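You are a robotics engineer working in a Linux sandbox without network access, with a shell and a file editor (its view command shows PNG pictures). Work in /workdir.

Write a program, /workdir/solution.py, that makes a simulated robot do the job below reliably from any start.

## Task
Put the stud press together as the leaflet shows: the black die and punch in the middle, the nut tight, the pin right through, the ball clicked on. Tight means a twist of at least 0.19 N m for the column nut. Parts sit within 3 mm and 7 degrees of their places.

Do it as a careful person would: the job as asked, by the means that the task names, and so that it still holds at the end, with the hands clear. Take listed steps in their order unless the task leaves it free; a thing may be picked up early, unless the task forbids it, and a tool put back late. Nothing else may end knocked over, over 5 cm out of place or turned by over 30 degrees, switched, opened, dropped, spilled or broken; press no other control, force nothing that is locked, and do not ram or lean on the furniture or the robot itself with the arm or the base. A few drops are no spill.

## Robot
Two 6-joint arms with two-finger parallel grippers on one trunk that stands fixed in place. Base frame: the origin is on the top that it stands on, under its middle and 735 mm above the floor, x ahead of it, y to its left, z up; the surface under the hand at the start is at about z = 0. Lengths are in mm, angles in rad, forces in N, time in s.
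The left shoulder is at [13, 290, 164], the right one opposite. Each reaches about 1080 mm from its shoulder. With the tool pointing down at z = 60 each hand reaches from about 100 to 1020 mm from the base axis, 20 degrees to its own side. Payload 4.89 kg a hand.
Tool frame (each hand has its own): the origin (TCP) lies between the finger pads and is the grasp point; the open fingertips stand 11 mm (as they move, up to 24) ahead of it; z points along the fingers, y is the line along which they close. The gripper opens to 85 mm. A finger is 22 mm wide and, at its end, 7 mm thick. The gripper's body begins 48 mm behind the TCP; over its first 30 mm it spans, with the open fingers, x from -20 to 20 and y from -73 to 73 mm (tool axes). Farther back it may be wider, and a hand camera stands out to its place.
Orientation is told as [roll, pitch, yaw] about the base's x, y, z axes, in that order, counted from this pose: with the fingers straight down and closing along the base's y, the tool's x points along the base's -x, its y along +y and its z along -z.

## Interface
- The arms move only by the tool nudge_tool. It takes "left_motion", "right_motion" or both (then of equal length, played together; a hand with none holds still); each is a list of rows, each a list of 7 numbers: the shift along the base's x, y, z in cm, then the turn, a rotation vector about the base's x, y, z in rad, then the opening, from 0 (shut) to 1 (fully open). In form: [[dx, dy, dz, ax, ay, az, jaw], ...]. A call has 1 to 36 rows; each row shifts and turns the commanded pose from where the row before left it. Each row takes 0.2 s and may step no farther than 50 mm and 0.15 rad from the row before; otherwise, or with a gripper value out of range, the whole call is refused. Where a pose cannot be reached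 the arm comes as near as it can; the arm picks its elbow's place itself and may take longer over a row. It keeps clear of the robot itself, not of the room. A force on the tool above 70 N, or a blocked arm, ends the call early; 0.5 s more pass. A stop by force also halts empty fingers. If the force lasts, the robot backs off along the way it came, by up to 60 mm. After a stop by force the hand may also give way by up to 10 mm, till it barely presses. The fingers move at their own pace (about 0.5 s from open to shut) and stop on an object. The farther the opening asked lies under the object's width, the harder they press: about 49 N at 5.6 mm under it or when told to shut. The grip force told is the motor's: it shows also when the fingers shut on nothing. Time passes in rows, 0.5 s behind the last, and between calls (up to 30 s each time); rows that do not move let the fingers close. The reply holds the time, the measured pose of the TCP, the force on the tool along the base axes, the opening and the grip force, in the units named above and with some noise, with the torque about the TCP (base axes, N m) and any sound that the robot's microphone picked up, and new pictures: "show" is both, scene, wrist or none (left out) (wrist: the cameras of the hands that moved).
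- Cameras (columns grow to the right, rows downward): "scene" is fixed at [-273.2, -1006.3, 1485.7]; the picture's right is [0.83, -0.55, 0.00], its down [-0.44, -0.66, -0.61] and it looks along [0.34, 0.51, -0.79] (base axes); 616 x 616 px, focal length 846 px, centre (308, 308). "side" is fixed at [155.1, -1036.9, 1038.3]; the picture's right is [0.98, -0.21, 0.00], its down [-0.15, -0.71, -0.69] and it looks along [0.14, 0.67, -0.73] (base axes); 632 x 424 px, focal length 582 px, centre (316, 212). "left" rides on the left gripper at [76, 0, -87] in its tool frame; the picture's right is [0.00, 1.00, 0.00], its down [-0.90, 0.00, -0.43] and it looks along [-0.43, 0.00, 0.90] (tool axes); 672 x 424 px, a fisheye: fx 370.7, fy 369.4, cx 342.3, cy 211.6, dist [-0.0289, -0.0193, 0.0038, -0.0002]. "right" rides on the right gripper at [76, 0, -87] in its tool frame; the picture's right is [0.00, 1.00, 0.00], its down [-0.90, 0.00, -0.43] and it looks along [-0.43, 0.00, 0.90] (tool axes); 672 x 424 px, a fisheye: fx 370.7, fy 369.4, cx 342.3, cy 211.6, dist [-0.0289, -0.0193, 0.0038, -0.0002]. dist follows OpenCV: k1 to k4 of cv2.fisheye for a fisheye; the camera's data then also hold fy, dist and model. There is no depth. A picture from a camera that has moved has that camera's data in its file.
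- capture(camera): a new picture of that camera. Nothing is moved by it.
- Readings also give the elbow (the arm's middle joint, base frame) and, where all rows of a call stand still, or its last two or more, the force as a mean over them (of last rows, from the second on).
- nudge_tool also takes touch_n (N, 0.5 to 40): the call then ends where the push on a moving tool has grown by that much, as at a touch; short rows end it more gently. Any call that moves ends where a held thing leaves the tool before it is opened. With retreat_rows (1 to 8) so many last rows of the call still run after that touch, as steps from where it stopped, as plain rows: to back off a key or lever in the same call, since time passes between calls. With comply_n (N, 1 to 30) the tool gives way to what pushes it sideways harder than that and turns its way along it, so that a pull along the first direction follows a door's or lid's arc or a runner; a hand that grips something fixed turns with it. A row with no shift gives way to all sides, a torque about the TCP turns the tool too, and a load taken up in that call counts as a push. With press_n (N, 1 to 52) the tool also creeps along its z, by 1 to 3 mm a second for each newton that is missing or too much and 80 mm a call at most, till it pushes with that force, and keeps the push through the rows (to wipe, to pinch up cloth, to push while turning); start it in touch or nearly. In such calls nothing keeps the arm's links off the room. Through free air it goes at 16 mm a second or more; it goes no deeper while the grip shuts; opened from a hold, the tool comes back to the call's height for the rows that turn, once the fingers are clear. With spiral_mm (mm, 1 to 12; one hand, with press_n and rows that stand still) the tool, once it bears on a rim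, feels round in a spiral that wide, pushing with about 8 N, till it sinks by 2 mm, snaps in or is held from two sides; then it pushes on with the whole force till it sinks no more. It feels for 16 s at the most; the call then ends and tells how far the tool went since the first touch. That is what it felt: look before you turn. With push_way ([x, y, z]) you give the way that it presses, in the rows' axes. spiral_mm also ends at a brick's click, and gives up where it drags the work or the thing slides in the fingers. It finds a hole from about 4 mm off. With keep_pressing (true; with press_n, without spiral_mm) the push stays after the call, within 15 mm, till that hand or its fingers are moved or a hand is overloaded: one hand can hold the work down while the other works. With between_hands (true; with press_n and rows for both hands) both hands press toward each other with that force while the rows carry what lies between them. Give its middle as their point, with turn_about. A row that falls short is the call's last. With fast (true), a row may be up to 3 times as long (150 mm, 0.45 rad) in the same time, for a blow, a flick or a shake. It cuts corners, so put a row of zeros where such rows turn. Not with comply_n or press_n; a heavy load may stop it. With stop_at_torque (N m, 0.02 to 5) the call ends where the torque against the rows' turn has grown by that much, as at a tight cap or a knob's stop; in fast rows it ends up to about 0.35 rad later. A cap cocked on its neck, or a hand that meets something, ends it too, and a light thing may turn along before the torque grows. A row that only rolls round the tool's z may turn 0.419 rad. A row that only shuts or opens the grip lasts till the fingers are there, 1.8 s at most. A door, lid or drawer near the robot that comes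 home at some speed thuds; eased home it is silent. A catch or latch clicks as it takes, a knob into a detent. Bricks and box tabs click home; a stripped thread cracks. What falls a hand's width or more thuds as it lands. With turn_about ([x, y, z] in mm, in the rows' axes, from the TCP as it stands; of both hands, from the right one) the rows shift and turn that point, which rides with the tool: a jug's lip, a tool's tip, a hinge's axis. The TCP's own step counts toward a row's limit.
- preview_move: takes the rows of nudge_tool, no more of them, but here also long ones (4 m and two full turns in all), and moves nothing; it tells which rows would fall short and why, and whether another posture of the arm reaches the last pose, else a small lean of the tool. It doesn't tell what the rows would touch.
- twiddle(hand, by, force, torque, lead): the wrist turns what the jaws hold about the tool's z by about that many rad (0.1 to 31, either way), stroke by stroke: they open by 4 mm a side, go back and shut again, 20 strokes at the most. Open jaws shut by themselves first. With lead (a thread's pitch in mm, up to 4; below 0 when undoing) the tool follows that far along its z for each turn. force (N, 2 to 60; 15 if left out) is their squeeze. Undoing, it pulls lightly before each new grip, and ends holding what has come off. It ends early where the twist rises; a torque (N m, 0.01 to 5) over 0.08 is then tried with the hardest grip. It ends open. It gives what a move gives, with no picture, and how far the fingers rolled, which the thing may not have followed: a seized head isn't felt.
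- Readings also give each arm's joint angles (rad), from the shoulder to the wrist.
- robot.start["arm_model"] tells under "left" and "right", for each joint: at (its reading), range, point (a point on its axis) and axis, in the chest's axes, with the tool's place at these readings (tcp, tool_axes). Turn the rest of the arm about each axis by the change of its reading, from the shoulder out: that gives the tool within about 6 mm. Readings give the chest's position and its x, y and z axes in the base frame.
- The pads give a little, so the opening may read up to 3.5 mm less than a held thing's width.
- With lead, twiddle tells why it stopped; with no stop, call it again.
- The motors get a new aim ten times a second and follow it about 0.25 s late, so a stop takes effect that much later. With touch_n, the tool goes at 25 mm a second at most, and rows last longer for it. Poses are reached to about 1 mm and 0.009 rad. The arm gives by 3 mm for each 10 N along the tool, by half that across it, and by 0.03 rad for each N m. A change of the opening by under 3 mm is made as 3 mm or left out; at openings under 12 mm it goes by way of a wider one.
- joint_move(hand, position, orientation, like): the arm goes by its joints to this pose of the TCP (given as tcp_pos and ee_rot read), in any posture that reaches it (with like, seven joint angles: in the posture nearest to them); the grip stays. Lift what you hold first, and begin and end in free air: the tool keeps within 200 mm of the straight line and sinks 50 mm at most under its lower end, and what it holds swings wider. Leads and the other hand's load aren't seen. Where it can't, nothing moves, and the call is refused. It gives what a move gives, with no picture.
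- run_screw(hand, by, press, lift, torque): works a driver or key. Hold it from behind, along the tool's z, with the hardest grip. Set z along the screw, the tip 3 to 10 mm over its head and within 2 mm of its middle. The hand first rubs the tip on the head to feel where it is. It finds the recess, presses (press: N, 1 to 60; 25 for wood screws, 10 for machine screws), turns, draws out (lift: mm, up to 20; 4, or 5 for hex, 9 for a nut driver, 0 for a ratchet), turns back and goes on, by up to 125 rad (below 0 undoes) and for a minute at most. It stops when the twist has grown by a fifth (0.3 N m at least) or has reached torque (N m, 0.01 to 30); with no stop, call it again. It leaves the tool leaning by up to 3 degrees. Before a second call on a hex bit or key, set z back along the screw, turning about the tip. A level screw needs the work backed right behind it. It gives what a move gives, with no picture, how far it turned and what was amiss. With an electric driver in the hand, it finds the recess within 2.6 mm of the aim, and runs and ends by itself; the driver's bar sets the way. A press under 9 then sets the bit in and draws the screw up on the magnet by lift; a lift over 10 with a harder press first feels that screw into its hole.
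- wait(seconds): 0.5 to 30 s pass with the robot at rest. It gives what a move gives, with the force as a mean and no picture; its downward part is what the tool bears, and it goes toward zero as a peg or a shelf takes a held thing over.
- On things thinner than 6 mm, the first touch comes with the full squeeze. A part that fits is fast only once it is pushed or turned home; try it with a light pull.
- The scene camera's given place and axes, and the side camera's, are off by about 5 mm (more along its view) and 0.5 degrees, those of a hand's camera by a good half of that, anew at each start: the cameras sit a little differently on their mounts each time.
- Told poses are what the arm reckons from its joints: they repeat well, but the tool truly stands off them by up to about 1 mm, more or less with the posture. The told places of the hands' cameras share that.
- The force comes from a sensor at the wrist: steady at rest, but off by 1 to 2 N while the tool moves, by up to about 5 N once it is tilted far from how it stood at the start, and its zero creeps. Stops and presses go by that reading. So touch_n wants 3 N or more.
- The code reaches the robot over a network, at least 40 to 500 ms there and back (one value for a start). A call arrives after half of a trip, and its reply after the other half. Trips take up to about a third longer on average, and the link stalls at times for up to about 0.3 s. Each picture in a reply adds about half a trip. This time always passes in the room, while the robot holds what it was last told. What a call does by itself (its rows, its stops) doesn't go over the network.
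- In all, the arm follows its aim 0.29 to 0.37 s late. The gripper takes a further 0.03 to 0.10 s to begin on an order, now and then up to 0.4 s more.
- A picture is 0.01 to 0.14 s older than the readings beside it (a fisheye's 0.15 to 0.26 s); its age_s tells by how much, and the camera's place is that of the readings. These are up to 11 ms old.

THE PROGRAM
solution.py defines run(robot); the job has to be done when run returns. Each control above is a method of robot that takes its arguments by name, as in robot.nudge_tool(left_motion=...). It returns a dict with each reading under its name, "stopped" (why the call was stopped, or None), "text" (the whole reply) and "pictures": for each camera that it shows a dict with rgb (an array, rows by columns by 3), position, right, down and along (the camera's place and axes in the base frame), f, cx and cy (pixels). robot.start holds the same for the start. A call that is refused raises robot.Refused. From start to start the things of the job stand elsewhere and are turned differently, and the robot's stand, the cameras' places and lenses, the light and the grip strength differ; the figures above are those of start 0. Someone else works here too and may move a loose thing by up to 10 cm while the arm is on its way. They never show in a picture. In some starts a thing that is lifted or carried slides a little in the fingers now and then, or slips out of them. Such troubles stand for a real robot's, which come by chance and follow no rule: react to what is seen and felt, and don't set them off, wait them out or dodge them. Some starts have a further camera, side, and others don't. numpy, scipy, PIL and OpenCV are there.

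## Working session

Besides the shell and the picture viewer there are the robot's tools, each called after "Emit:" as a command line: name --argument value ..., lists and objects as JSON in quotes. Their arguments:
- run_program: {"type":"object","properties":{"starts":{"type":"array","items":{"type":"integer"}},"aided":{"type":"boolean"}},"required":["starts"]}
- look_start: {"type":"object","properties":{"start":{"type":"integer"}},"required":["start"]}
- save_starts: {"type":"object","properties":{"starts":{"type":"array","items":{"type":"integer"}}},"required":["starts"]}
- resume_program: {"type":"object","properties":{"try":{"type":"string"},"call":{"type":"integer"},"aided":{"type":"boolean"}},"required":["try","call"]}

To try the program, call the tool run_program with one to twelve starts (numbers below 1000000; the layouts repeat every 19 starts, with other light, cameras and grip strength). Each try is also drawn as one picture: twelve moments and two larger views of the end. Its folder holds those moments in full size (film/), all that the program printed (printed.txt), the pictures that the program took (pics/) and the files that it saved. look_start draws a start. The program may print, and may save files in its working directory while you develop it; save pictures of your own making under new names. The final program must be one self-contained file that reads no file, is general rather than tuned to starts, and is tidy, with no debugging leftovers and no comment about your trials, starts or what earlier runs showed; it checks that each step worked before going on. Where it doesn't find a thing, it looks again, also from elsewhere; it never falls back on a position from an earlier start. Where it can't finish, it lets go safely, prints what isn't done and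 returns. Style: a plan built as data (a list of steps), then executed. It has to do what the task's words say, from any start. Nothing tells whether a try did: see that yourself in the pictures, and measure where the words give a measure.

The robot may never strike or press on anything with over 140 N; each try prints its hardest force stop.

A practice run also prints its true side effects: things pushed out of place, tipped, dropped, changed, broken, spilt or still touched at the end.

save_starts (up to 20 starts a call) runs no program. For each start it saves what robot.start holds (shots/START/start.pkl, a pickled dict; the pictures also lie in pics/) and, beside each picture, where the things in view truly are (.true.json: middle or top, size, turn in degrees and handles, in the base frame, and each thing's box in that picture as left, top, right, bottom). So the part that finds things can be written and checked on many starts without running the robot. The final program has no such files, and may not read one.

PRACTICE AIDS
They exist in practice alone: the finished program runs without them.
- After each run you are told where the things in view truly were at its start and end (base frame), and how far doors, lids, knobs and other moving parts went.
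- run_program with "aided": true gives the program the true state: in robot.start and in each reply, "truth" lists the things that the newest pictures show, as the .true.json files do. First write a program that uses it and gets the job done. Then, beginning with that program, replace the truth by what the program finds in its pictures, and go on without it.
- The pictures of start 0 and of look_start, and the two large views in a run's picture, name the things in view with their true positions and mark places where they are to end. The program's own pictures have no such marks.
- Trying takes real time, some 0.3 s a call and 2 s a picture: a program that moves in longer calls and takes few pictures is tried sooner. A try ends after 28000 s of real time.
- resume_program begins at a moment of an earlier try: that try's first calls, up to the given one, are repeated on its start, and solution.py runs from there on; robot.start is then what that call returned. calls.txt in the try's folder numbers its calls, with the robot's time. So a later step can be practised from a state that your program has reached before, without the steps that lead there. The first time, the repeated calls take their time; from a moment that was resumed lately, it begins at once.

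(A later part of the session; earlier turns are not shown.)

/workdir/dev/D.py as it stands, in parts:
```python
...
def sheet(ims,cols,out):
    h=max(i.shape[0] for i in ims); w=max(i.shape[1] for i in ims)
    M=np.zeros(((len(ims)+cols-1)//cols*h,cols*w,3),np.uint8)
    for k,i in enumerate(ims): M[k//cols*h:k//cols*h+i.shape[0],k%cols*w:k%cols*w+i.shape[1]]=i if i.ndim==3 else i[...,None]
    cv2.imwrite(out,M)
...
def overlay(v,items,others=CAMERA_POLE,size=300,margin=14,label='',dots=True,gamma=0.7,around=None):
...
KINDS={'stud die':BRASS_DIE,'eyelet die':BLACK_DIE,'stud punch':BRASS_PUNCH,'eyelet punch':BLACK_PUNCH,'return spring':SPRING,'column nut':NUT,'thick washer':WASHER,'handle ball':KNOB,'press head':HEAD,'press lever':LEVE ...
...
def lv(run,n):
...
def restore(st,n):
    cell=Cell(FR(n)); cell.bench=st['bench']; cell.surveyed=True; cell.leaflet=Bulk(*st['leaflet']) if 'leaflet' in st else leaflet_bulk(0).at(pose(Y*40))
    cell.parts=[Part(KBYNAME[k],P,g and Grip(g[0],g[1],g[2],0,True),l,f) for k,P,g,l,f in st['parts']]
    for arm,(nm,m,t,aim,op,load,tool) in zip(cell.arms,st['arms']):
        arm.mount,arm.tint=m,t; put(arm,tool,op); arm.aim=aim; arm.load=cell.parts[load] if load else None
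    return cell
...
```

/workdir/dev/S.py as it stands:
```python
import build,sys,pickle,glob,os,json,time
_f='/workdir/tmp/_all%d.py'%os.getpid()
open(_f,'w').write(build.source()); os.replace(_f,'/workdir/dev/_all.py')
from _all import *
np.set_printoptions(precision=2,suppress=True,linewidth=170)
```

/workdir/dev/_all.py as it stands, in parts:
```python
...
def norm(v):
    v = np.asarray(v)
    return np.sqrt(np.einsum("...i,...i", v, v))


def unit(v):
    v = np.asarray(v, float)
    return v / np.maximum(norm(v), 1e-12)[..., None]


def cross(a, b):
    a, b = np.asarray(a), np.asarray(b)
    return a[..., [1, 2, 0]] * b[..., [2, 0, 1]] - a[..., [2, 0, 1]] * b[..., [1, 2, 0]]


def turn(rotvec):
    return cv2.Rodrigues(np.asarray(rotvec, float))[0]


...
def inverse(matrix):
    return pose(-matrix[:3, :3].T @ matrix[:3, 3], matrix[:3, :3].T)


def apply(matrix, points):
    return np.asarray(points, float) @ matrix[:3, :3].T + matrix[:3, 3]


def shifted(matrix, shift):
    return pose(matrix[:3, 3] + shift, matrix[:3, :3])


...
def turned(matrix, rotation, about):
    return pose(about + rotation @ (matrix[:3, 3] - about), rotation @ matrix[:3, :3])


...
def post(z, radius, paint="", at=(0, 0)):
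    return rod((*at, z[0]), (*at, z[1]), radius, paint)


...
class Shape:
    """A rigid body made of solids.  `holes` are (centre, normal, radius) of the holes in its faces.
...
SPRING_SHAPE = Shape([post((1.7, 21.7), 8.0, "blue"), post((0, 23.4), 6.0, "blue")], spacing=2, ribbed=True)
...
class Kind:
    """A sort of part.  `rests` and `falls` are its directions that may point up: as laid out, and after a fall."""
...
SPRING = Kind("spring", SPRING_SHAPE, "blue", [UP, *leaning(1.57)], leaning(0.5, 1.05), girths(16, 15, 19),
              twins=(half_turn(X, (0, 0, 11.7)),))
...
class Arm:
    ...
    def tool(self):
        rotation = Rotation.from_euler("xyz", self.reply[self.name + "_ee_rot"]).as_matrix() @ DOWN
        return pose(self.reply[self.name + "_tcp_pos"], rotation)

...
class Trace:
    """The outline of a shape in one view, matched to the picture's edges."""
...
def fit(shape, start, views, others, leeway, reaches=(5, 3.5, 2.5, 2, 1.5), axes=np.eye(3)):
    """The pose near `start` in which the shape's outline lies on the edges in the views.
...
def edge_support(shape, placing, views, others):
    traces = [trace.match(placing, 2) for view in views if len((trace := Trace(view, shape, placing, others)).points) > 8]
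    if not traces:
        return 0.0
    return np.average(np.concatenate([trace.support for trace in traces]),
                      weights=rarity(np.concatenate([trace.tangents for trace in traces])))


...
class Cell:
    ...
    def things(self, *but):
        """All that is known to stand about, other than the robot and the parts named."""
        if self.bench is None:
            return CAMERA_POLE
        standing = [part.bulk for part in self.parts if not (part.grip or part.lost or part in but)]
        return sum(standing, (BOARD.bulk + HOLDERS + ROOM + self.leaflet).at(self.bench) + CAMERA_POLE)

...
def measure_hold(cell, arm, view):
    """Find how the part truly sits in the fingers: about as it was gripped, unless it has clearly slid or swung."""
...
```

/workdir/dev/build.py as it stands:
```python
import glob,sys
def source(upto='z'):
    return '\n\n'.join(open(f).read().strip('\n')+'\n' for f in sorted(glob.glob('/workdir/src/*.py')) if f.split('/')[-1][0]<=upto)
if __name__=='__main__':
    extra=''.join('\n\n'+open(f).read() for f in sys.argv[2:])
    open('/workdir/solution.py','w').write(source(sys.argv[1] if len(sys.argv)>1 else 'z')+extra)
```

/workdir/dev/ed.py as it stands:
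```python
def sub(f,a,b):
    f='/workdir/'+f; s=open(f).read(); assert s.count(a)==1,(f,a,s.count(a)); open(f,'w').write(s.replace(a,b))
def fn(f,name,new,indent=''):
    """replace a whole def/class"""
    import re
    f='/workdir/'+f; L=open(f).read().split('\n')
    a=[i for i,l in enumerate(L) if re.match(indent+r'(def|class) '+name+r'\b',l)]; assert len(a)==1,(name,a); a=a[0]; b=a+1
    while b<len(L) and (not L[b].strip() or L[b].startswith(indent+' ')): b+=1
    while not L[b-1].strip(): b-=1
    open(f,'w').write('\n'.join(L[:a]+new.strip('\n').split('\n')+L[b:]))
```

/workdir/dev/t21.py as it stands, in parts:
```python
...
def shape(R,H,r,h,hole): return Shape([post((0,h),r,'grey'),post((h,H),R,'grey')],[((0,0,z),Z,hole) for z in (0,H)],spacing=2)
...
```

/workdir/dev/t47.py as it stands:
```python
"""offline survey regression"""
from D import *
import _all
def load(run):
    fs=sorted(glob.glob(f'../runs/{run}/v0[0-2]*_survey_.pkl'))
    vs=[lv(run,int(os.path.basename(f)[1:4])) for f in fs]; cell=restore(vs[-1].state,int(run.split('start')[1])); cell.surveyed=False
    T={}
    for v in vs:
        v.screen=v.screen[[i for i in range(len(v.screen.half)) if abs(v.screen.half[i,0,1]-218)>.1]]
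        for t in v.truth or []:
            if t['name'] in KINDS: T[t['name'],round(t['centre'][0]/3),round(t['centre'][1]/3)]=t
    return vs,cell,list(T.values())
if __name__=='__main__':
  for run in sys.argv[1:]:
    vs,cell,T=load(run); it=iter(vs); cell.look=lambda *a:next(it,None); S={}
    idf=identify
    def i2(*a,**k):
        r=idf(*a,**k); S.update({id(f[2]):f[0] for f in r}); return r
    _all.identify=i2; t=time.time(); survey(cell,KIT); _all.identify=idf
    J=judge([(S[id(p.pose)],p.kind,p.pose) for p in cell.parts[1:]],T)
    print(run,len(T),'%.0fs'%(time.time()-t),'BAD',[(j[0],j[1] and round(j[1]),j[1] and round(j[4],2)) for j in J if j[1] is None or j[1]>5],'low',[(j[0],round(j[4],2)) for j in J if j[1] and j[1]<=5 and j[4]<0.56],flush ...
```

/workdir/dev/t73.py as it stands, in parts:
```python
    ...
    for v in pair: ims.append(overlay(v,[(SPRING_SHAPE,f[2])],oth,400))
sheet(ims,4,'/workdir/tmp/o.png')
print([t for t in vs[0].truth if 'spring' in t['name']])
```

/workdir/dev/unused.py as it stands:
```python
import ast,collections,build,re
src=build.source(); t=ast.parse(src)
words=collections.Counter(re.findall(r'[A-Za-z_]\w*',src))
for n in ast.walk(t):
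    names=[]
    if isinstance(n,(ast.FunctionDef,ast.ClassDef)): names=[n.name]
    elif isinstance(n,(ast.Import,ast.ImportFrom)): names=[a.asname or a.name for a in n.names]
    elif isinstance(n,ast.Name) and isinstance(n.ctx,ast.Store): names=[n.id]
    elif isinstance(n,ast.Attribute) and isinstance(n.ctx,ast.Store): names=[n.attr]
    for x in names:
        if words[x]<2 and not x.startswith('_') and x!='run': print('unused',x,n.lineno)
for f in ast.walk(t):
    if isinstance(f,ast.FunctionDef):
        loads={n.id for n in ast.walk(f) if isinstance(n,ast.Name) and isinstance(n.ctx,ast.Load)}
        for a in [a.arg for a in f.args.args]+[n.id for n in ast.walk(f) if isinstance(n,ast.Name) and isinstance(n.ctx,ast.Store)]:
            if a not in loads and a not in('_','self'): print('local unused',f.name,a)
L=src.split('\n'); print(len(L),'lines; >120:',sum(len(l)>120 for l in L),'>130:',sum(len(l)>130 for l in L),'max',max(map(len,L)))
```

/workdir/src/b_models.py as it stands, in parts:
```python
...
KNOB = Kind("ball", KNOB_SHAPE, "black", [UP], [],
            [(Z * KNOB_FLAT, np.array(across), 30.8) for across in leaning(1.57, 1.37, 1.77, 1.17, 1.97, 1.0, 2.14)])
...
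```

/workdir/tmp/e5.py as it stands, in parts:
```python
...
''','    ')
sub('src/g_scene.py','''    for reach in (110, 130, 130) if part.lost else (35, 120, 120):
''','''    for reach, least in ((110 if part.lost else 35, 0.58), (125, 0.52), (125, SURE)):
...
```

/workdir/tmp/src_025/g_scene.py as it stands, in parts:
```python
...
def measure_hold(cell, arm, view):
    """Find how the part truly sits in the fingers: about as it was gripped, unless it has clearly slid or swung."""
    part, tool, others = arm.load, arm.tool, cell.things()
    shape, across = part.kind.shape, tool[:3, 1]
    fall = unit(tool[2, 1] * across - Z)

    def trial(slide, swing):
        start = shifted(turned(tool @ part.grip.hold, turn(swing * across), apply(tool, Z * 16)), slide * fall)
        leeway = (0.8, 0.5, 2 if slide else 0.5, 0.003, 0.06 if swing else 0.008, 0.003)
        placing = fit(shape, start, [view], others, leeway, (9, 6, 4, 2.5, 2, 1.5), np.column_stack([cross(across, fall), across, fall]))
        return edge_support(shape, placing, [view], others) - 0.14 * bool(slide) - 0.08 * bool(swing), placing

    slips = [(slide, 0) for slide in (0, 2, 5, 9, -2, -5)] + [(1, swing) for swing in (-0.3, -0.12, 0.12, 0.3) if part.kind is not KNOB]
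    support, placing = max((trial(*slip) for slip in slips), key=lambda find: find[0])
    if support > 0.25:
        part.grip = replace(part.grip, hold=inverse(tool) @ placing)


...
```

```bash
cd /workdir/dev; cat > t77.py <<'E'
from D import *
import _all
NEW=SPRING_SHAPE; OLD=Shape([post((0,23.4),8.0,'blue')],spacing=2,ribbed=True); R=[]
for f in sorted(glob.glob('../runs/02[0-3]_start*/v*_line_up_spring.pkl')):
    run=f.split('/')[2]; v=lv(run,int(os.path.basename(f)[1:4])); row=[]
    for sh in (OLD,NEW):
        _all.SPRING_SHAPE=sh; cell=restore(v.state,0); arm=[a for a in cell.arms if a.load][0]
        arm.load.kind=Kind("spring", sh, "blue", SPRING.rests,SPRING.falls,SPRING.pinches,twins=SPRING.twins)
        h0=apply(arm.load.grip.hold,sh.centre); measure_hold(cell,arm,v); row.append(apply(arm.load.grip.hold,sh.centre)-h0)
    R.append(np.r_[row[0],row[1]])
    if norm(row[0]-row[1])>1.2: print(run,v.name,row,[ (np.array(t['centre'])-apply(arm.tool,h0))@arm.tool[:3,:3] for t in v.truth if 'spring' in t['name'] and norm(np.array(t['centre'])-apply(arm.tool,h0))<20])
R=np.array(R); print(len(R),np.median(R,0),R.std(0))
E
python3 t77.py; (timeout 550 python3 t47.py 023_start30 023_start34 023_start37 022_start26 020_start2 020_start7 2>&1 | tail -12)
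```

```text
020_start15 v092_line_up_spring [array([-1.46,  0.47,  3.23]), array([ 0.25,  0.52, -0.02])] [array([ 0.03, -0.23,  0.43])]
020_start2 v086_line_up_spring [array([ 1.47, -0.44,  1.14]), array([ 5.79, -0.42, -4.48])] [array([ 1.67,  0.18, -0.14])]
020_start7 v079_line_up_spring [array([-1.59, -0.21,  3.47]), array([0.45, 0.13, 0.33])] [array([-0.49, -0.04, -0.07])]
021_start13 v083_line_up_spring [array([-1.45,  0.88, -0.39]), array([-0.19,  0.79, -3.45])] [array([ 0.45,  0.12, -2.66])]
021_start22 v069_line_up_spring [array([1.14, 0.08, 0.17]), array([-0.07,  0.07, -0.15])] [array([-0.58,  0.12,  0.14])]
022_start26 v071_line_up_spring [array([-1.16, -0.07,  3.6 ]), array([ 0.63, -0.1 ,  0.14])] [array([-0.18, -0.01,  0.33])]
110 [ 0.32 -0.07  0.12  0.19 -0.02 -0.  ] [0.91 0.59 0.63 0.94 0.62 0.6 ]
023_start30 16 30s BAD [] low [('brass die', np.float64(0.55))]
023_start34 16 20s BAD [] low []
023_start37 16 28s BAD [('brass die', 151, np.float64(0.66))] low []
022_start26 16 25s BAD [] low []
020_start2 16 25s BAD [] low []
020_start7 16 26s BAD [('black die', 6, np.float64(0.55))] low []
```

```bash
cd /workdir/dev; cat > t78.py <<'E'
from D import *
ims=[]
for run,n in (('020_start2',86),('021_start13',83),('020_start7',79),('022_start26',71)):
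    v=lv(run,n); cell=restore(v.state,0); arm=[a for a in cell.arms if a.load][0]; part=arm.load; tool=arm.tool; others=cell.things(); shape=SPRING_SHAPE
    across=tool[:3,1]; fall=unit(tool[2,1]*across-Z); ims.append(overlay(v,[(shape,tool@part.grip.hold)],others,330,30))
    print(run,'axis in tool',part.grip.hold[:3,2],'fall in tool',fall@tool[:3,:3])
    for slide,swing in [(slide, 0) for slide in (0, 2, 5, 9, -2, -5)] + [(1, swing) for swing in (-0.3, -0.12, 0.12, 0.3)]:
        start = shifted(turned(tool @ part.grip.hold, turn(swing * across), apply(tool, Z * 16)), slide * fall)
        leeway = (0.8, 0.5, 2 if slide else 0.5, 0.003, 0.06 if swing else 0.008, 0.003)
        P = fit(shape, start, [v], others, leeway, (9, 6, 4, 2.5, 2, 1.5), np.column_stack([cross(across, fall), across, fall]))
        print('  ',slide,swing,round(edge_support(shape,P,[v],others),2),len(Trace(v,shape,P,others).points),apply(inverse(tool)@P,shape.centre)-apply(part.grip.hold,shape.centre)) if run in('020_start2','021_start13') else 0
    measure_hold(cell,arm,v); ims.append(overlay(v,[(shape,tool@part.grip.hold)],others,330,30))
sheet(ims,4,'/workdir/tmp/o.png')
E
python3 t78.py
```

```text
020_start2 axis in tool [ 0.71  0.   -0.71] fall in tool [-0.71 -0.    0.71]
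   0 0 0.66 49 [ 0.73 -0.54  0.6 ]
   2 0 0.72 49 [ 2.07 -0.54 -0.13]
   5 0 0.67 49 [-3.05 -0.6   3.98]
   9 0 0.7 49 [-5.75 -0.79  7.45]
   -2 0 0.81 49 [ 4.42 -0.41 -2.39]
   -5 0 0.82 49 [ 5.79 -0.42 -4.48]
   1 -0.3 0.75 49 [ 1.76 -0.03  0.38]
   1 -0.12 0.8 49 [ 2.26 -0.19 -0.15]
   1 0.12 0.79 35 [ 4.59 -0.45 -1.97]
   1 0.3 0.76 49 [ 6.16 -0.11 -3.08]
021_start13 axis in tool [ 0.  0. -1.] fall in tool [-0.01 -0.    1.  ]
   0 0 0.68 39 [-0.66  0.91 -0.18]
   2 0 0.82 50 [-0.89  0.8  -2.5 ]
   5 0 0.69 39 [-1.05  0.91  0.69]
   9 0 0.73 48 [-1.93  0.84  2.89]
   -2 0 0.83 51 [-0.19  0.79 -3.45]
   -5 0 0.81 51 [ 0.27  0.8  -4.03]
   1 -0.3 0.8 49 [-1.58  0.85 -3.26]
   1 -0.12 0.83 51 [-1.04  0.82 -2.29]
   1 0.12 0.86 44 [-0.4   0.89 -2.77]
   1 0.3 0.84 59 [ 0.29  0.8  -3.13]
020_start7 axis in tool [ 0.  0. -1.] fall in tool [-0. -0.  1.]
022_start26 axis in tool [ 0.  0. -1.] fall in tool [-0.  0.  1.]
```

View /workdir/tmp/o.png

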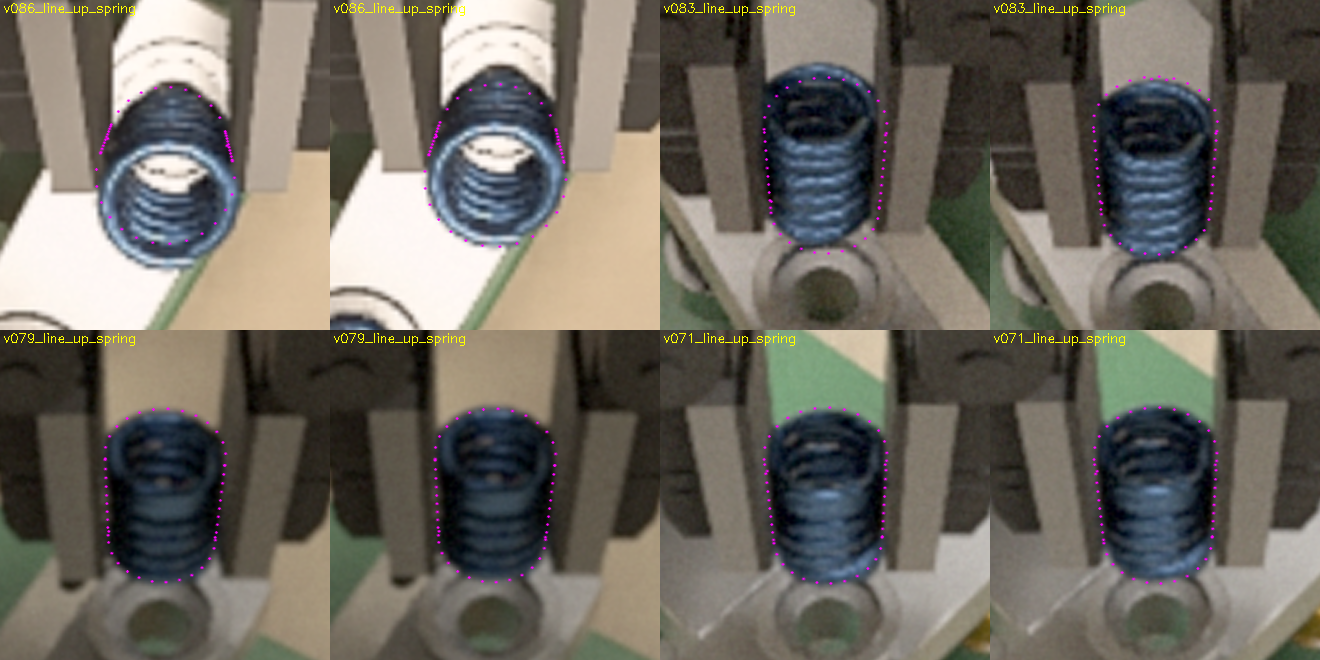

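```bash
cd /workdir/dev; cat > t79.py <<'E'
from D import *
rows=[]
inv={v:k for k,v in KINDS.items()}
for f in sorted(glob.glob('../runs/02[0-4]_start*/v*_line_up_*.pkl'))[int(sys.argv[1])::2]:
    run=f.split('/')[2]; v=lv(run,int(os.path.basename(f)[1:4]))
    if not v.truth: continue
    cell=restore(v.state,0); arm=[a for a in cell.arms if a.load][0]; part=arm.load; tool=arm.tool; others=cell.things(); shape=part.kind.shape
    across=tool[:3,1]; fall=unit(tool[2,1]*across-Z); c0=apply(tool@part.grip.hold,shape.centre)
    ts=[np.array(t['centre']) for t in v.truth if t['name']==inv[part.kind] and norm(t['centre']-c0)<25]
    if not ts: continue
    T=[]
    for slide,swing in [(slide, 0) for slide in (0, 2, 5, 9, -2, -5)] + [(1, swing) for swing in (-0.3, -0.12, 0.12, 0.3) if part.kind is not KNOB]:
        start = shifted(turned(tool @ part.grip.hold, turn(swing * across), apply(tool, Z * 16)), slide * fall)
        leeway = (0.8, 0.5, 2 if slide else 0.5, 0.003, 0.06 if swing else 0.008, 0.003)
        P = fit(shape, start, [v], others, leeway, (9, 6, 4, 2.5, 2, 1.5), np.column_stack([cross(across, fall), across, fall]))
        c=apply(P,shape.centre); T.append((slide,swing,edge_support(shape,P,[v],others),norm(c-c0),*(c-ts[0])))
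    rows.append((run,v.name,part.kind.name,np.array(T)))
pickle.dump(rows,open(f'../tmp/hold{sys.argv[1]}.pkl','wb'))
E
(python3 t79.py 0 &) ; sleep 2; python3 t79.py 1; sleep 15; python3 - <<'E'
import pickle,numpy as np
rows=pickle.load(open('../tmp/hold0.pkl','rb'))+pickle.load(open('../tmp/hold1.pkl','rb')); print(len(rows))
bias={k:np.median([r[3][0,4:] for r in rows if r[2]==k],0) for k in {r[2] for r in rows}}
for a,b,c in ((0.14,0,0.08),(0.11,0.01,0.08),(0.1,0.012,0.08),(0.08,0.015,0.08),(0.06,0.02,0.08),(0.1,0.02,0.08),(0.14,0.01,0.08)):
    bad=[]
    for run,n,k,T in rows:
        s=T[:,2]-(T[:,0]!=0)*(a+b*T[:,3])-c*(T[:,1]!=0); i=s.argmax(); e=np.linalg.norm(T[i,4:]-bias[k])
        if e>2.6: bad.append((run[4:],n[:4],k,round(e,1),int(i)))
    print(a,b,c,len(bad),bad if (a,b) in((0.14,0),(0.1,0.012)) else '')
E
```

```text
766
0.14 0 0.08 22 [('start12', 'v109', 'pin', np.float64(3.0), 0), ('start29', 'v068', 'spring', np.float64(3.7), 0), ('start29', 'v087', 'brass punch', np.float64(2.7), 0), ('start6', 'v087', 'black punch', np.float64(3.1), 0), ('start8', 'v115', 'ball', np.float64(2.7), 0), ('start28', 'v107', 'pin', np.float64(3.7), 0), ('start32', 'v031', 'black die', np.float64(3.2), 2), ('start34', 'v120', 'ball', np.float64(3.5), 0), ('start37', 'v033', 'black die', np.float64(13.8), 0), ('start40', 'v107', 'pin', np.float64(2.9), 0), ('start50', 'v036', 'brass die', np.float64(2.7), 0), ('start12', 'v026', 'brass die', np.float64(3.3), 0), ('start15', 'v062', 'fence', np.float64(17.0), 0), ('start2', 'v086', 'spring', np.float64(5.7), 5), ('start7', 'v086', 'spring', np.float64(2.7), 0), ('start0', 'v048', 'head', np.float64(5.3), 0), ('start0', 'v117', 'ball', np.float64(4.5), 0), ('start23', 'v112', 'pin', np.float64(3.1), 0), ('start20', 'v122',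 'ball', np.float64(2.8), 0), ('start30', 'v097', 'brass punch', np.float64(2.6), 0), ('start41', 'v116', 'pin', np.float64(2.9), 0), ('start43', 'v029', 'brass die', np.float64(3.8), 2)]
0.11 0.01 0.08 20 
0.1 0.012 0.08 21 [('start12', 'v109', 'pin', np.float64(3.0), 0), ('start29', 'v068', 'spring', np.float64(3.7), 0), ('start29', 'v087', 'brass punch', np.float64(2.7), 0), ('start6', 'v087', 'black punch', np.float64(3.1), 0), ('start8', 'v115', 'ball', np.float64(2.7), 0), ('start28', 'v107', 'pin', np.float64(3.7), 0), ('start32', 'v031', 'black die', np.float64(2.8), 1), ('start34', 'v120', 'ball', np.float64(3.5), 0), ('start37', 'v033', 'black die', np.float64(13.8), 0), ('start40', 'v107', 'pin', np.float64(2.9), 0), ('start50', 'v036', 'brass die', np.float64(2.7), 0), ('start12', 'v026', 'brass die', np.float64(3.3), 0), ('start12', 'v072', 'spring', np.float64(2.8), 9), ('start15', 'v062', 'fence', np.float64(17.0), 0), ('start7', 'v086', 'spring', np.float64(2.7), 0), ('start0', 'v048', 'head', np.float64(5.3), 0), ('start0', 'v117', 'ball', np.float64(4.5), 0), ('start23', 'v112', 'pin', np.float64(3.1), 0), ('start20', 'v122', 'ball', np.float64(2.8), 0), ('start30', 'v097', 'brass punch', np.float64(2.6), 0), ('start43', 'v029', 'brass die', np.float64(3.8), 2)]
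0.08 0.015 0.08 21 
0.06 0.02 0.08 20 
0.1 0.02 0.08 22 
0.14 0.01 0.08 22 
```

```bash
cd /workdir && python3 - <<'E'
import sys; sys.path.insert(0,'/workdir/dev')
from ed import *
sub('src/g_scene.py','''    shape, across = part.kind.shape, tool[:3, 1]
''','''    shape, across, gripped = part.kind.shape, tool[:3, 1], tool @ part.grip.hold
''')
sub('src/g_scene.py','start = shifted(turned(tool @ part.grip.hold, turn(swing * across)','start = shifted(turned(gripped, turn(swing * across)')
sub('src/g_scene.py','''        return edge_support(shape, placing, [view], others) - 0.14 * bool(slide) - 0.08 * bool(swing), placing
''','''        doubt = bool(slide) * (0.11 + 0.01 * norm(apply(placing - gripped, shape.centre))) + bool(swing) * 0.08
        return edge_support(shape, placing, [view], others) - doubt, placing
''')
E
python3 dev/build.py z dev/x_log.py; cd dev; python3 unused.py; df -h /workdir | tail -1; du -sh ../runs
```

```text
local unused plain_picks cost
2245 lines; >120: 64 >130: 15 max 140
/dev/vda        252G  9.6G   72G  12% /
8.0G	../runs
```

Emit:
run_program --starts '[57,58,59,60,61,62,63,64,65,66]' --aided true

```text
start 57: the program ran to its end; ended at 1414 s after 375 calls; force stops 0; side effects: none; picture: runs/031_start57/film.png
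truly, at the start (base frame, mm): edge fence middle [208.0, 226.0, 28.0], turned -114.0 degrees; press head middle [464.0, 168.0, 48.0], turned -179.0 degrees; thick washer middle [330.0, 285.0, 23.0], turned -90.0 degrees; stud die middle [235.0, -295.0, 26.0], turned -90.0 degrees; return spring middle [261.0, -342.0, 23.0], turned -19.0 degrees; stud punch middle [355.0, -295.0, 43.0], turned -90.0 degrees; eyelet die middle [222.0, -337.0, 24.0], turned 93.0 degrees; return spring middle [262.0, -455.0, 23.0], turned 112.0 degrees; eyelet punch middle [389.0, -390.0, 43.0], turned -178.0 degrees; stud die middle [280.0, -155.0, 24.0], turned 42.0 degrees; return spring middle [287.0, -36.0, 23.0], turned 104.0 degrees; stud punch middle [347.0, -201.0, 43.0], turned 8.0 degrees; press lever middle [462.0, -263.0, 58.0], turned -32.0 degrees; pivot pin middle [449.0, -394.0, 27.0], turned 24.0 degrees; column nut middle [404.0, 350.0, 19.0], turned 77.0 degrees; handle ball middle [629.0, 301.0, 15.0], turned -58.0 degrees
truly, at the end (base frame, mm): edge fence middle [378.0, -60.0, 46.0], turned -90.0 degrees; press head middle [404.0, -60.0, 123.0], turned -90.0 degrees; thick washer middle [459.0, -60.0, 159.0], turned -125.0 degrees; stud die middle [346.0, -8.0, 44.0], turned -59.0 degrees; return spring middle [346.0, -8.0, 114.0], turned 26.0 degrees; stud punch middle [346.0, -8.0, 106.0], turned -62.0 degrees; eyelet die middle [345.0, -60.0, 44.0], turned 57.0 degrees; return spring middle [345.0, -60.0, 114.0], turned 126.0 degrees; eyelet punch middle [345.0, -60.0, 106.0], turned -134.0 degrees; stud die middle [345.0, -112.0, 44.0], turned 31.0 degrees; return spring middle [346.0, -113.0, 114.0], turned -45.0 degrees; stud punch middle [345.0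, -113.0, 106.0], turned 23.0 degrees; press lever middle [364.0, -63.0, 185.0], turned -87.0 degrees; pivot pin middle [402.0, -67.0, 147.0], turned 8.0 degrees; column nut middle [458.0, -60.0, 170.0], turned -79.0 degrees; handle ball middle [322.0, -65.0, 233.0], turned -135.0 degrees
Setback: the black die has left the fingers.
Stopping: the ball is nowhere to be seen.
Not in place: ball.

start 58: the program ran to its end; ended at 1033 s after 302 calls; force stops 0; side effects: none; picture: runs/031_start58/film.png
truly, at the start (base frame, mm): edge fence middle [208.0, 159.0, 28.0], turned 79.0 degrees; press head middle [373.0, 245.0, 48.0], turned 73.0 degrees; thick washer middle [330.0, 385.0, 23.0], turned -90.0 degrees; stud die middle [235.0, -195.0, 26.0], turned -90.0 degrees; return spring middle [208.0, 46.0, 23.0], turned 169.0 degrees; stud punch middle [355.0, -195.0, 43.0], turned -90.0 degrees; eyelet die middle [241.0, -283.0, 24.0], turned 61.0 degrees; return spring middle [220.0, -240.0, 23.0], turned 12.0 degrees; eyelet punch middle [375.0, -270.0, 43.0], turned -19.0 degrees; stud die middle [291.0, -60.0, 24.0], turned 3.0 degrees; return spring middle [505.0, -297.0, 23.0], turned 52.0 degrees; stud punch middle [328.0, -97.0, 43.0], turned 96.0 degrees; press lever middle [467.0, -170.0, 58.0], turned -90.0 degrees; pivot pin middle [449.0, -294.0, 27.0], turned 24.0 degrees; column nut middle [442.0, 404.0, 19.0], turned -166.0 degrees; handle ball middle [507.0, 363.0, 26.0], turned -166.0 degrees
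truly, at the end (base frame, mm): edge fence middle [378.0, 41.0, 46.0], turned 90.0 degrees; press head middle [404.0, 41.0, 123.0], turned -91.0 degrees; thick washer middle [459.0, 41.0, 159.0], turned -127.0 degrees; stud die middle [345.0, 92.0, 44.0], turned -80.0 degrees; return spring middle [345.0, -11.0, 114.0], turned -173.0 degrees; stud punch middle [347.0, 94.0, 106.0], turned -63.0 degrees; eyelet die middle [345.0, 41.0, 44.0], turned 72.0 degrees; return spring middle [347.0, 94.0, 114.0], turned -35.0 degrees; eyelet punch middle [346.0, 41.0, 106.0], turned 16.0 degrees; stud die middle [345.0, -12.0, 44.0], turned 63.0 degrees; return spring middle [346.0, 42.0, 114.0], turned 81.0 degrees; stud punch middle [345.0, -11.0, 106.0], turned 109.0 degrees; press lever middle [363.0, 42.0, 185.0], turned -91.0 degrees; pivot pin middle [401.0, 34.0, 147.0], turned 8.0 degrees; column nut middle [458.0, 40.0, 170.0], turned 14.0 degrees; handle ball middle [321.0, 43.0, 232.0], turned 135.0 degrees
The press is assembled.

start 59: the program ran to its end; ended at 1132 s after 308 calls; force stops 0; side effects: none; picture: runs/031_start59/film.png
truly, at the start (base frame, mm): edge fence middle [89.0, 92.0, 17.0], turned -79.0 degrees; press head middle [364.0, 205.0, 48.0], turned -90.0 degrees; thick washer middle [280.0, 335.0, 23.0], turned -90.0 degrees; stud die middle [194.0, -266.0, 24.0], turned -147.0 degrees; return spring middle [357.0, -450.0, 8.0], turned 177.0 degrees; stud punch middle [305.0, -245.0, 43.0], turned -90.0 degrees; eyelet die middle [190.0, -343.0, 24.0], turned -81.0 degrees; return spring middle [474.0, -94.0, 23.0], turned 61.0 degrees; eyelet punch middle [282.0, -309.0, 43.0], turned -20.0 degrees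; stud die middle [185.0, -180.0, 26.0], turned -90.0 degrees; return spring middle [215.0, -72.0, 23.0], turned 138.0 degrees; stud punch middle [279.0, -157.0, 43.0], turned 70.0 degrees; press lever middle [409.0, -219.0, 58.0], turned -90.0 degrees; pivot pin middle [400.0, -344.0, 27.0], turned 24.0 degrees; column nut middle [392.0, 317.0, 19.0], turned 2.0 degrees; handle ball middle [477.0, 330.0, 26.0], turned 149.0 degrees
truly, at the end (base frame, mm): edge fence middle [328.0, -10.0, 46.0], turned -90.0 degrees; press head middle [354.0, -10.0, 123.0], turned -90.0 degrees; thick washer middle [409.0, -10.0, 159.0], turned 44.0 degrees; stud die middle [296.0, 42.0, 44.0], turned 154.0 degrees; return spring middle [297.0, -62.0, 114.0], turned 53.0 degrees; stud punch middle [296.0, 42.0, 106.0], turned -60.0 degrees; eyelet die middle [295.0, -10.0, 44.0], turned -69.0 degrees; return spring middle [296.0, 42.0, 114.0], turned 84.0 degrees; eyelet punch middle [296.0, -10.0, 106.0], turned 11.0 degrees; stud die middle [295.0, -62.0, 44.0], turned -88.0 degrees; return spring middle [296.0, -11.0, 114.0], turned 112.0 degrees; stud punch middle [296.0, -62.0, 106.0], turned 78.0 degrees; press lever middle [314.0, -10.0, 185.0], turned -90.0 degrees; pivot pin middle [352.0, -18.0, 147.0], turned 9.0 degrees; column nut middle [408.0, -10.0, 170.0], turned -166.0 degrees; handle ball middle [272.0, -10.0, 232.0], turned 89.0 degrees
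The press is assembled.

start 60: the program ran to its end; ended at 1085 s after 330 calls; force stops 0; side effects: none; picture: runs/031_start60/film.png
truly, at the start (base frame, mm): edge fence middle [189.0, 286.0, 26.0], turned 162.0 degrees; press head middle [414.0, 155.0, 48.0], turned -90.0 degrees; thick washer middle [330.0, 285.0, 23.0], turned -90.0 degrees; stud die middle [243.0, -325.0, 20.0], turned -95.0 degrees; return spring middle [422.0, -492.0, 12.0], turned 75.0 degrees; stud punch middle [355.0, -295.0, 43.0], turned -90.0 degrees; eyelet die middle [269.0, -379.0, 24.0], turned 102.0 degrees; return spring middle [508.0, -412.0, 23.0], turned 152.0 degrees; eyelet punch middle [314.0, -339.0, 43.0], turned 176.0 degrees; stud die middle [257.0, -159.0, 24.0], turned 81.0 degrees; return spring middle [210.0, -65.0, 23.0], turned -132.0 degrees; stud punch middle [355.0, -230.0, 43.0], turned -90.0 degrees; press lever middle [467.0, -270.0, 58.0], turned -90.0 degrees; pivot pin middle [449.0, -394.0, 27.0], turned 24.0 degrees; column nut middle [463.0, 383.0, 8.0], turned 26.0 degrees; handle ball middle [519.0, 350.0, 26.0], turned -112.0 degrees
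truly, at the end (base frame, mm): edge fence middle [378.0, -60.0, 46.0], turned 90.0 degrees; press head middle [404.0, -60.0, 123.0], turned -90.0 degrees; thick washer middle [459.0, -60.0, 159.0], turned -138.0 degrees; stud die middle [345.0, -112.0, 44.0], turned 136.0 degrees; return spring middle [346.0, -8.0, 114.0], turned -146.0 degrees; stud punch middle [346.0, -8.0, 106.0], turned -59.0 degrees; eyelet die middle [346.0, -60.0, 44.0], turned 129.0 degrees; return spring middle [345.0, -111.0, 114.0], turned -158.0 degrees; eyelet punch middle [346.0, -59.0, 106.0], turned -156.0 degrees; stud die middle [345.0, -8.0, 44.0], turned 84.0 degrees; return spring middle [345.0, -60.0, 114.0], turned -158.0 degrees; stud punch middle [346.0, -112.0, 106.0], turned -80.0 degrees; press lever middle [364.0, -59.0, 185.0], turned -91.0 degrees; pivot pin middle [402.0, -67.0, 147.0], turned 7.0 degrees; column nut middle [458.0, -60.0, 170.0], turned -63.0 degrees; handle ball middle [322.0, -58.0, 232.0], turned 142.0 degrees
Setback: the brass die cannot be fitted as it is held.
The press is assembled.

start 61: the program ran to its end; ended at 985 s after 296 calls; force stops 0; side effects: none; picture: runs/031_start61/film.png
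truly, at the start (base frame, mm): edge fence middle [156.0, 181.0, 17.0], turned -118.0 degrees; press head middle [414.0, 205.0, 48.0], turned -90.0 degrees; thick washer middle [330.0, 335.0, 23.0], turned -90.0 degrees; stud die middle [235.0, -245.0, 26.0], turned -90.0 degrees; return spring middle [289.0, -152.0, 23.0], turned 14.0 degrees; stud punch middle [355.0, -245.0, 43.0], turned -90.0 degrees; eyelet die middle [331.0, -329.0, 24.0], turned -77.0 degrees; return spring middle [525.0, -414.0, 23.0], turned -115.0 degrees; eyelet punch middle [385.0, -335.0, 43.0], turned -142.0 degrees; stud die middle [235.0, -180.0, 26.0], turned -90.0 degrees; return spring middle [446.0, -439.0, 12.0], turned 65.0 degrees; stud punch middle [355.0, -180.0, 43.0], turned -90.0 degrees; press lever middle [559.0, -316.0, 53.0], turned -165.0 degrees; pivot pin middle [450.0, -344.0, 27.0], turned 24.0 degrees; column nut middle [429.0, 423.0, 10.0], turned 161.0 degrees; handle ball middle [591.0, 290.0, 15.0], turned -5.0 degrees
truly, at the end (base frame, mm): edge fence middle [378.0, -10.0, 46.0], turned -90.0 degrees; press head middle [404.0, -9.0, 123.0], turned -91.0 degrees; thick washer middle [459.0, -10.0, 159.0], turned -135.0 degrees; stud die middle [345.0, 42.0, 44.0], turned -75.0 degrees; return spring middle [345.0, -61.0, 114.0], turned -2.0 degrees; stud punch middle [346.0, 44.0, 106.0], turned -60.0 degrees; eyelet die middle [345.0, -10.0, 44.0], turned -32.0 degrees; return spring middle [346.0, 44.0, 114.0], turned -53.0 degrees; eyelet punch middle [346.0, -8.0, 106.0], turned -97.0 degrees; stud die middle [345.0, -62.0, 44.0], turned -104.0 degrees; return spring middle [345.0, -8.0, 114.0], turned -142.0 degrees; stud punch middle [345.0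, -61.0, 106.0], turned -82.0 degrees; press lever middle [363.0, -9.0, 185.0], turned -91.0 degrees; pivot pin middle [401.0, -16.0, 147.0], turned 7.0 degrees; column nut middle [458.0, -10.0, 170.0], turned 74.0 degrees; handle ball middle [321.0, -8.0, 232.0], turned -30.0 degrees
The press is assembled.

start 62: the program ran to its end; ended at 1093 s after 322 calls; force stops 0; side effects: none; picture: runs/031_start62/film.png
truly, at the start (base frame, mm): edge fence middle [225.0, 138.0, 28.0], turned 26.0 degrees; press head middle [414.0, 155.0, 48.0], turned -90.0 degrees; thick washer middle [330.0, 285.0, 23.0], turned -90.0 degrees; stud die middle [235.0, -295.0, 26.0], turned -90.0 degrees; return spring middle [377.0, -445.0, 23.0], turned 2.0 degrees; stud punch middle [349.0, -318.0, 43.0], turned 11.0 degrees; eyelet die middle [217.0, -334.0, 20.0], turned 68.0 degrees; return spring middle [512.0, -414.0, 23.0], turned 38.0 degrees; eyelet punch middle [405.0, -370.0, 43.0], turned 122.0 degrees; stud die middle [235.0, -230.0, 26.0], turned -90.0 degrees; return spring middle [547.0, -391.0, 12.0], turned 94.0 degrees; stud punch middle [355.0, -230.0, 43.0], turned -90.0 degrees; press lever middle [456.0, -233.0, 58.0], turned 177.0 degrees; pivot pin middle [449.0, -394.0, 27.0], turned 24.0 degrees; column nut middle [386.0, 307.0, 19.0], turned 148.0 degrees; handle ball middle [492.0, 398.0, 14.0], turned 18.0 degrees
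truly, at the end (base frame, mm): edge fence middle [378.0, -59.0, 46.0], turned -90.0 degrees; press head middle [404.0, -60.0, 123.0], turned -90.0 degrees; thick washer middle [459.0, -60.0, 159.0], turned -135.0 degrees; stud die middle [345.0, -112.0, 44.0], turned -88.0 degrees; return spring middle [345.0, -111.0, 114.0], turned 49.0 degrees; stud punch middle [346.0, -111.0, 106.0], turned 28.0 degrees; eyelet die middle [345.0, -60.0, 44.0], turned 46.0 degrees; return spring middle [346.0, -7.0, 114.0], turned 96.0 degrees; eyelet punch middle [346.0, -59.0, 106.0], turned 152.0 degrees; stud die middle [345.0, -8.0, 44.0], turned -72.0 degrees; return spring middle [345.0, -59.0, 114.0], turned 123.0 degrees; stud punch middle [346.0, -7.0, 106.0], turned -66.0 degrees; press lever middle [364.0, -60.0, 185.0], turned -89.0 degrees; pivot pin middle [402.0, -67.0, 147.0], turned 8.0 degrees; column nut middle [458.0, -60.0, 170.0], turned -6.0 degrees; handle ball middle [322.0, -60.0, 232.0], turned 39.0 degrees
Setback: the spring is no longer where it was.
The press is assembled.

start 63: the program ran to its end; ended at 1048 s after 313 calls; force stops 0; side effects: none; picture: runs/031_start63/film.png
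truly, at the start (base frame, mm): edge fence middle [233.0, 98.0, 28.0], turned 100.0 degrees; press head middle [352.0, 160.0, 48.0], turned 102.0 degrees; thick washer middle [330.0, 285.0, 23.0], turned -90.0 degrees; stud die middle [264.0, -298.0, 24.0], turned -171.0 degrees; return spring middle [391.0, -262.0, 23.0], turned 123.0 degrees; stud punch middle [355.0, -295.0, 43.0], turned -90.0 degrees; eyelet die middle [262.0, -382.0, 24.0], turned 162.0 degrees; return spring middle [534.0, -386.0, 23.0], turned -170.0 degrees; eyelet punch middle [348.0, -343.0, 43.0], turned 75.0 degrees; stud die middle [279.0, -180.0, 24.0], turned -14.0 degrees; return spring middle [275.0, -447.0, 23.0], turned -107.0 degrees; stud punch middle [345.0, -204.0, 43.0], turned 31.0 degrees; press lever middle [467.0, -270.0, 58.0], turned -90.0 degrees; pivot pin middle [449.0, -394.0, 27.0], turned 21.0 degrees; column nut middle [445.0, 323.0, 19.0], turned -142.0 degrees; handle ball middle [604.0, 297.0, 15.0], turned 83.0 degrees
truly, at the end (base frame, mm): edge fence middle [378.0, -59.0, 46.0], turned 90.0 degrees; press head middle [404.0, -60.0, 123.0], turned -90.0 degrees; thick washer middle [459.0, -60.0, 159.0], turned -136.0 degrees; stud die middle [346.0, -8.0, 44.0], turned 100.0 degrees; return spring middle [346.0, -112.0, 114.0], turned 156.0 degrees; stud punch middle [345.0, -8.0, 106.0], turned -58.0 degrees; eyelet die middle [345.0, -60.0, 44.0], turned -169.0 degrees; return spring middle [346.0, -60.0, 114.0], turned -123.0 degrees; eyelet punch middle [346.0, -59.0, 106.0], turned 105.0 degrees; stud die middle [345.0, -112.0, 44.0], turned -14.0 degrees; return spring middle [345.0, -8.0, 114.0], turned -53.0 degrees; stud punch middle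 [346.0, -112.0, 106.0], turned 46.0 degrees; press lever middle [364.0, -60.0, 185.0], turned -90.0 degrees; pivot pin middle [402.0, -67.0, 147.0], turned 8.0 degrees; column nut middle [458.0, -60.0, 170.0], turned 45.0 degrees; handle ball middle [322.0, -60.0, 232.0], turned -4.0 degrees
Setback: the fence has left the fingers.
Setback: the nut has left the fingers.
The press is assembled.

start 64: the program ran to its end; ended at 1309 s after 339 calls; force stops 0; side effects: none; picture: runs/031_start64/film.png
truly, at the start (base frame, mm): edge fence middle [111.0, 69.0, 7.0], turned -85.0 degrees; press head middle [400.0, 186.0, 48.0], turned 85.0 degrees; thick washer middle [280.0, 335.0, 23.0], turned -90.0 degrees; stud die middle [210.0, -229.0, 20.0], turned 158.0 degrees; return spring middle [447.0, -378.0, 23.0], turned -135.0 degrees; stud punch middle [305.0, -245.0, 43.0], turned -90.0 degrees; eyelet die middle [142.0, -265.0, 13.0], turned -134.0 degrees; return spring middle [135.0, -55.0, 8.0], turned -91.0 degrees; eyelet punch middle [321.0, -282.0, 43.0], turned 79.0 degrees; stud die middle [147.0, -128.0, 13.0], turned -160.0 degrees; return spring middle [469.0, 22.0, 23.0], turned -159.0 degrees; stud punch middle [232.0, -92.0, 43.0], turned -154.0 degrees; press lever middle [417.0, -220.0, 58.0], turned -90.0 degrees; pivot pin middle [399.0, -344.0, 27.0], turned 24.0 degrees; column nut middle [346.0, 359.0, 19.0], turned 89.0 degrees; handle ball middle [465.0, 353.0, 26.0], turned -2.0 degrees
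truly, at the end (base frame, mm): edge fence middle [328.0, -10.0, 46.0], turned 90.0 degrees; press head middle [354.0, -10.0, 123.0], turned -90.0 degrees; thick washer middle [409.0, -10.0, 159.0], turned -131.0 degrees; stud die middle [295.0, -62.0, 44.0], turned -152.0 degrees; return spring middle [295.0, 42.0, 114.0], turned -75.0 degrees; stud punch middle [296.0, -62.0, 106.0], turned -68.0 degrees; eyelet die middle [295.0, -10.0, 44.0], turned 17.0 degrees; return spring middle [296.0, -62.0, 114.0], turned 126.0 degrees; eyelet punch middle [296.0, -10.0, 106.0], turned 107.0 degrees; stud die middle [296.0, 42.0, 44.0], turned -175.0 degrees; return spring middle [296.0, -10.0, 114.0], turned 159.0 degrees; stud punch middle [296.0, 41.0, 106.0], turned -152.0 degrees; press lever middle [314.0, -10.0, 185.0], turned -91.0 degrees; pivot pin middle [352.0, -18.0, 147.0], turned 8.0 degrees; column nut middle [408.0, -10.0, 170.0], turned -77.0 degrees; handle ball middle [272.0, -9.0, 232.0], turned -78.0 degrees
Setback: the head has left the fingers.
Setback: the spring cannot be fitted as it is held.
The press is assembled.

start 65: the program ran to its end; ended at 1154 s after 353 calls; force stops 0; side effects: none; picture: runs/031_start65/film.png
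truly, at the start (base frame, mm): edge fence middle [281.0, 190.0, 28.0], turned -114.0 degrees; press head middle [431.0, 229.0, 48.0], turned -179.0 degrees; thick washer middle [330.0, 335.0, 23.0], turned -90.0 degrees; stud die middle [235.0, -245.0, 26.0], turned -90.0 degrees; return spring middle [246.0, -130.0, 23.0], turned 155.0 degrees; stud punch middle [355.0, -245.0, 43.0], turned -90.0 degrees; eyelet die middle [220.0, -276.0, 22.0], turned 24.0 degrees; return spring middle [427.0, -150.0, 23.0], turned -18.0 degrees; eyelet punch middle [374.0, -297.0, 43.0], turned 14.0 degrees; stud die middle [235.0, -180.0, 26.0], turned -90.0 degrees; return spring middle [293.0, -262.0, 23.0], turned -123.0 degrees; stud punch middle [355.0, -180.0, 43.0], turned -90.0 degrees; press lever middle [325.0, -439.0, 57.0], turned -81.0 degrees; pivot pin middle [449.0, -344.0, 27.0], turned 24.0 degrees; column nut middle [387.0, 376.0, 19.0], turned -176.0 degrees; handle ball middle [575.0, 466.0, 14.0], turned -160.0 degrees
truly, at the end (base frame, mm): edge fence middle [378.0, -9.0, 46.0], turned -90.0 degrees; press head middle [404.0, -10.0, 123.0], turned -90.0 degrees; thick washer middle [459.0, -10.0, 159.0], turned -136.0 degrees; stud die middle [345.0, -62.0, 44.0], turned -91.0 degrees; return spring middle [347.0, 43.0, 114.0], turned -142.0 degrees; stud punch middle [346.0, 43.0, 106.0], turned -60.0 degrees; eyelet die middle [345.0, -10.0, 44.0], turned -133.0 degrees; return spring middle [345.0, -61.0, 114.0], turned -4.0 degrees; eyelet punch middle [346.0, -9.0, 106.0], turned 59.0 degrees; stud die middle [345.0, 42.0, 44.0], turned -78.0 degrees; return spring middle [346.0, -10.0, 114.0], turned -158.0 degrees; stud punch middle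 [345.0, -61.0, 106.0], turned -79.0 degrees; press lever middle [364.0, -9.0, 185.0], turned -90.0 degrees; pivot pin middle [402.0, -17.0, 147.0], turned 7.0 degrees; column nut middle [458.0, -10.0, 170.0], turned 28.0 degrees; handle ball middle [322.0, -9.0, 232.0], turned -144.0 degrees
Setback: the nut has left the fingers.
The press is assembled.

start 66: the program ran to its end; ended at 1033 s after 314 calls; force stops 0; side effects: none; picture: runs/031_start66/film.png
truly, at the start (base frame, mm): edge fence middle [187.0, 174.0, 25.0], turned 60.0 degrees; press head middle [421.0, 253.0, 48.0], turned -155.0 degrees; thick washer middle [330.0, 385.0, 23.0], turned -90.0 degrees; stud die middle [235.0, -195.0, 26.0], turned -90.0 degrees; return spring middle [247.0, -335.0, 23.0], turned 114.0 degrees; stud punch middle [355.0, -195.0, 43.0], turned -90.0 degrees; eyelet die middle [235.0, -260.0, 26.0], turned -90.0 degrees; return spring middle [391.0, -155.0, 23.0], turned -1.0 degrees; eyelet punch middle [388.0, -254.0, 43.0], turned -15.0 degrees; stud die middle [235.0, -130.0, 26.0], turned -90.0 degrees; return spring middle [245.0, -58.0, 23.0], turned -72.0 degrees; stud punch middle [355.0, -130.0, 43.0], turned -90.0 degrees; press lever middle [467.0, -170.0, 58.0], turned -90.0 degrees; pivot pin middle [449.0, -294.0, 27.0], turned 24.0 degrees; column nut middle [460.0, 467.0, 14.0], turned -149.0 degrees; handle ball middle [616.0, 382.0, 15.0], turned 94.0 degrees
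truly, at the end (base frame, mm): edge fence middle [378.0, 40.0, 46.0], turned 90.0 degrees; press head middle [404.0, 40.0, 123.0], turned -90.0 degrees; thick washer middle [459.0, 40.0, 159.0], turned -126.0 degrees; stud die middle [345.0, 92.0, 44.0], turned -76.0 degrees; return spring middle [346.0, 40.0, 114.0], turned 98.0 degrees; stud punch middle [345.0, -11.0, 106.0], turned -61.0 degrees; eyelet die middle [345.0, 40.0, 44.0], turned -88.0 degrees; return spring middle [347.0, 92.0, 114.0], turned 58.0 degrees; eyelet punch middle [346.0, 41.0, 106.0], turned 15.0 degrees; stud die middle [345.0, -12.0, 44.0], turned -89.0 degrees; return spring middle [345.0, -12.0, 114.0], turned -73.0 degrees; stud punch middle [346.0, 93.0, 106.0], turned -75.0 degrees; press lever middle [364.0, 41.0, 185.0], turned -90.0 degrees; pivot pin middle [402.0, 33.0, 147.0], turned 7.0 degrees; column nut middle [458.0, 40.0, 170.0], turned -46.0 degrees; handle ball middle [322.0, 40.0, 232.0], turned -96.0 degrees
The press is assembled.
```

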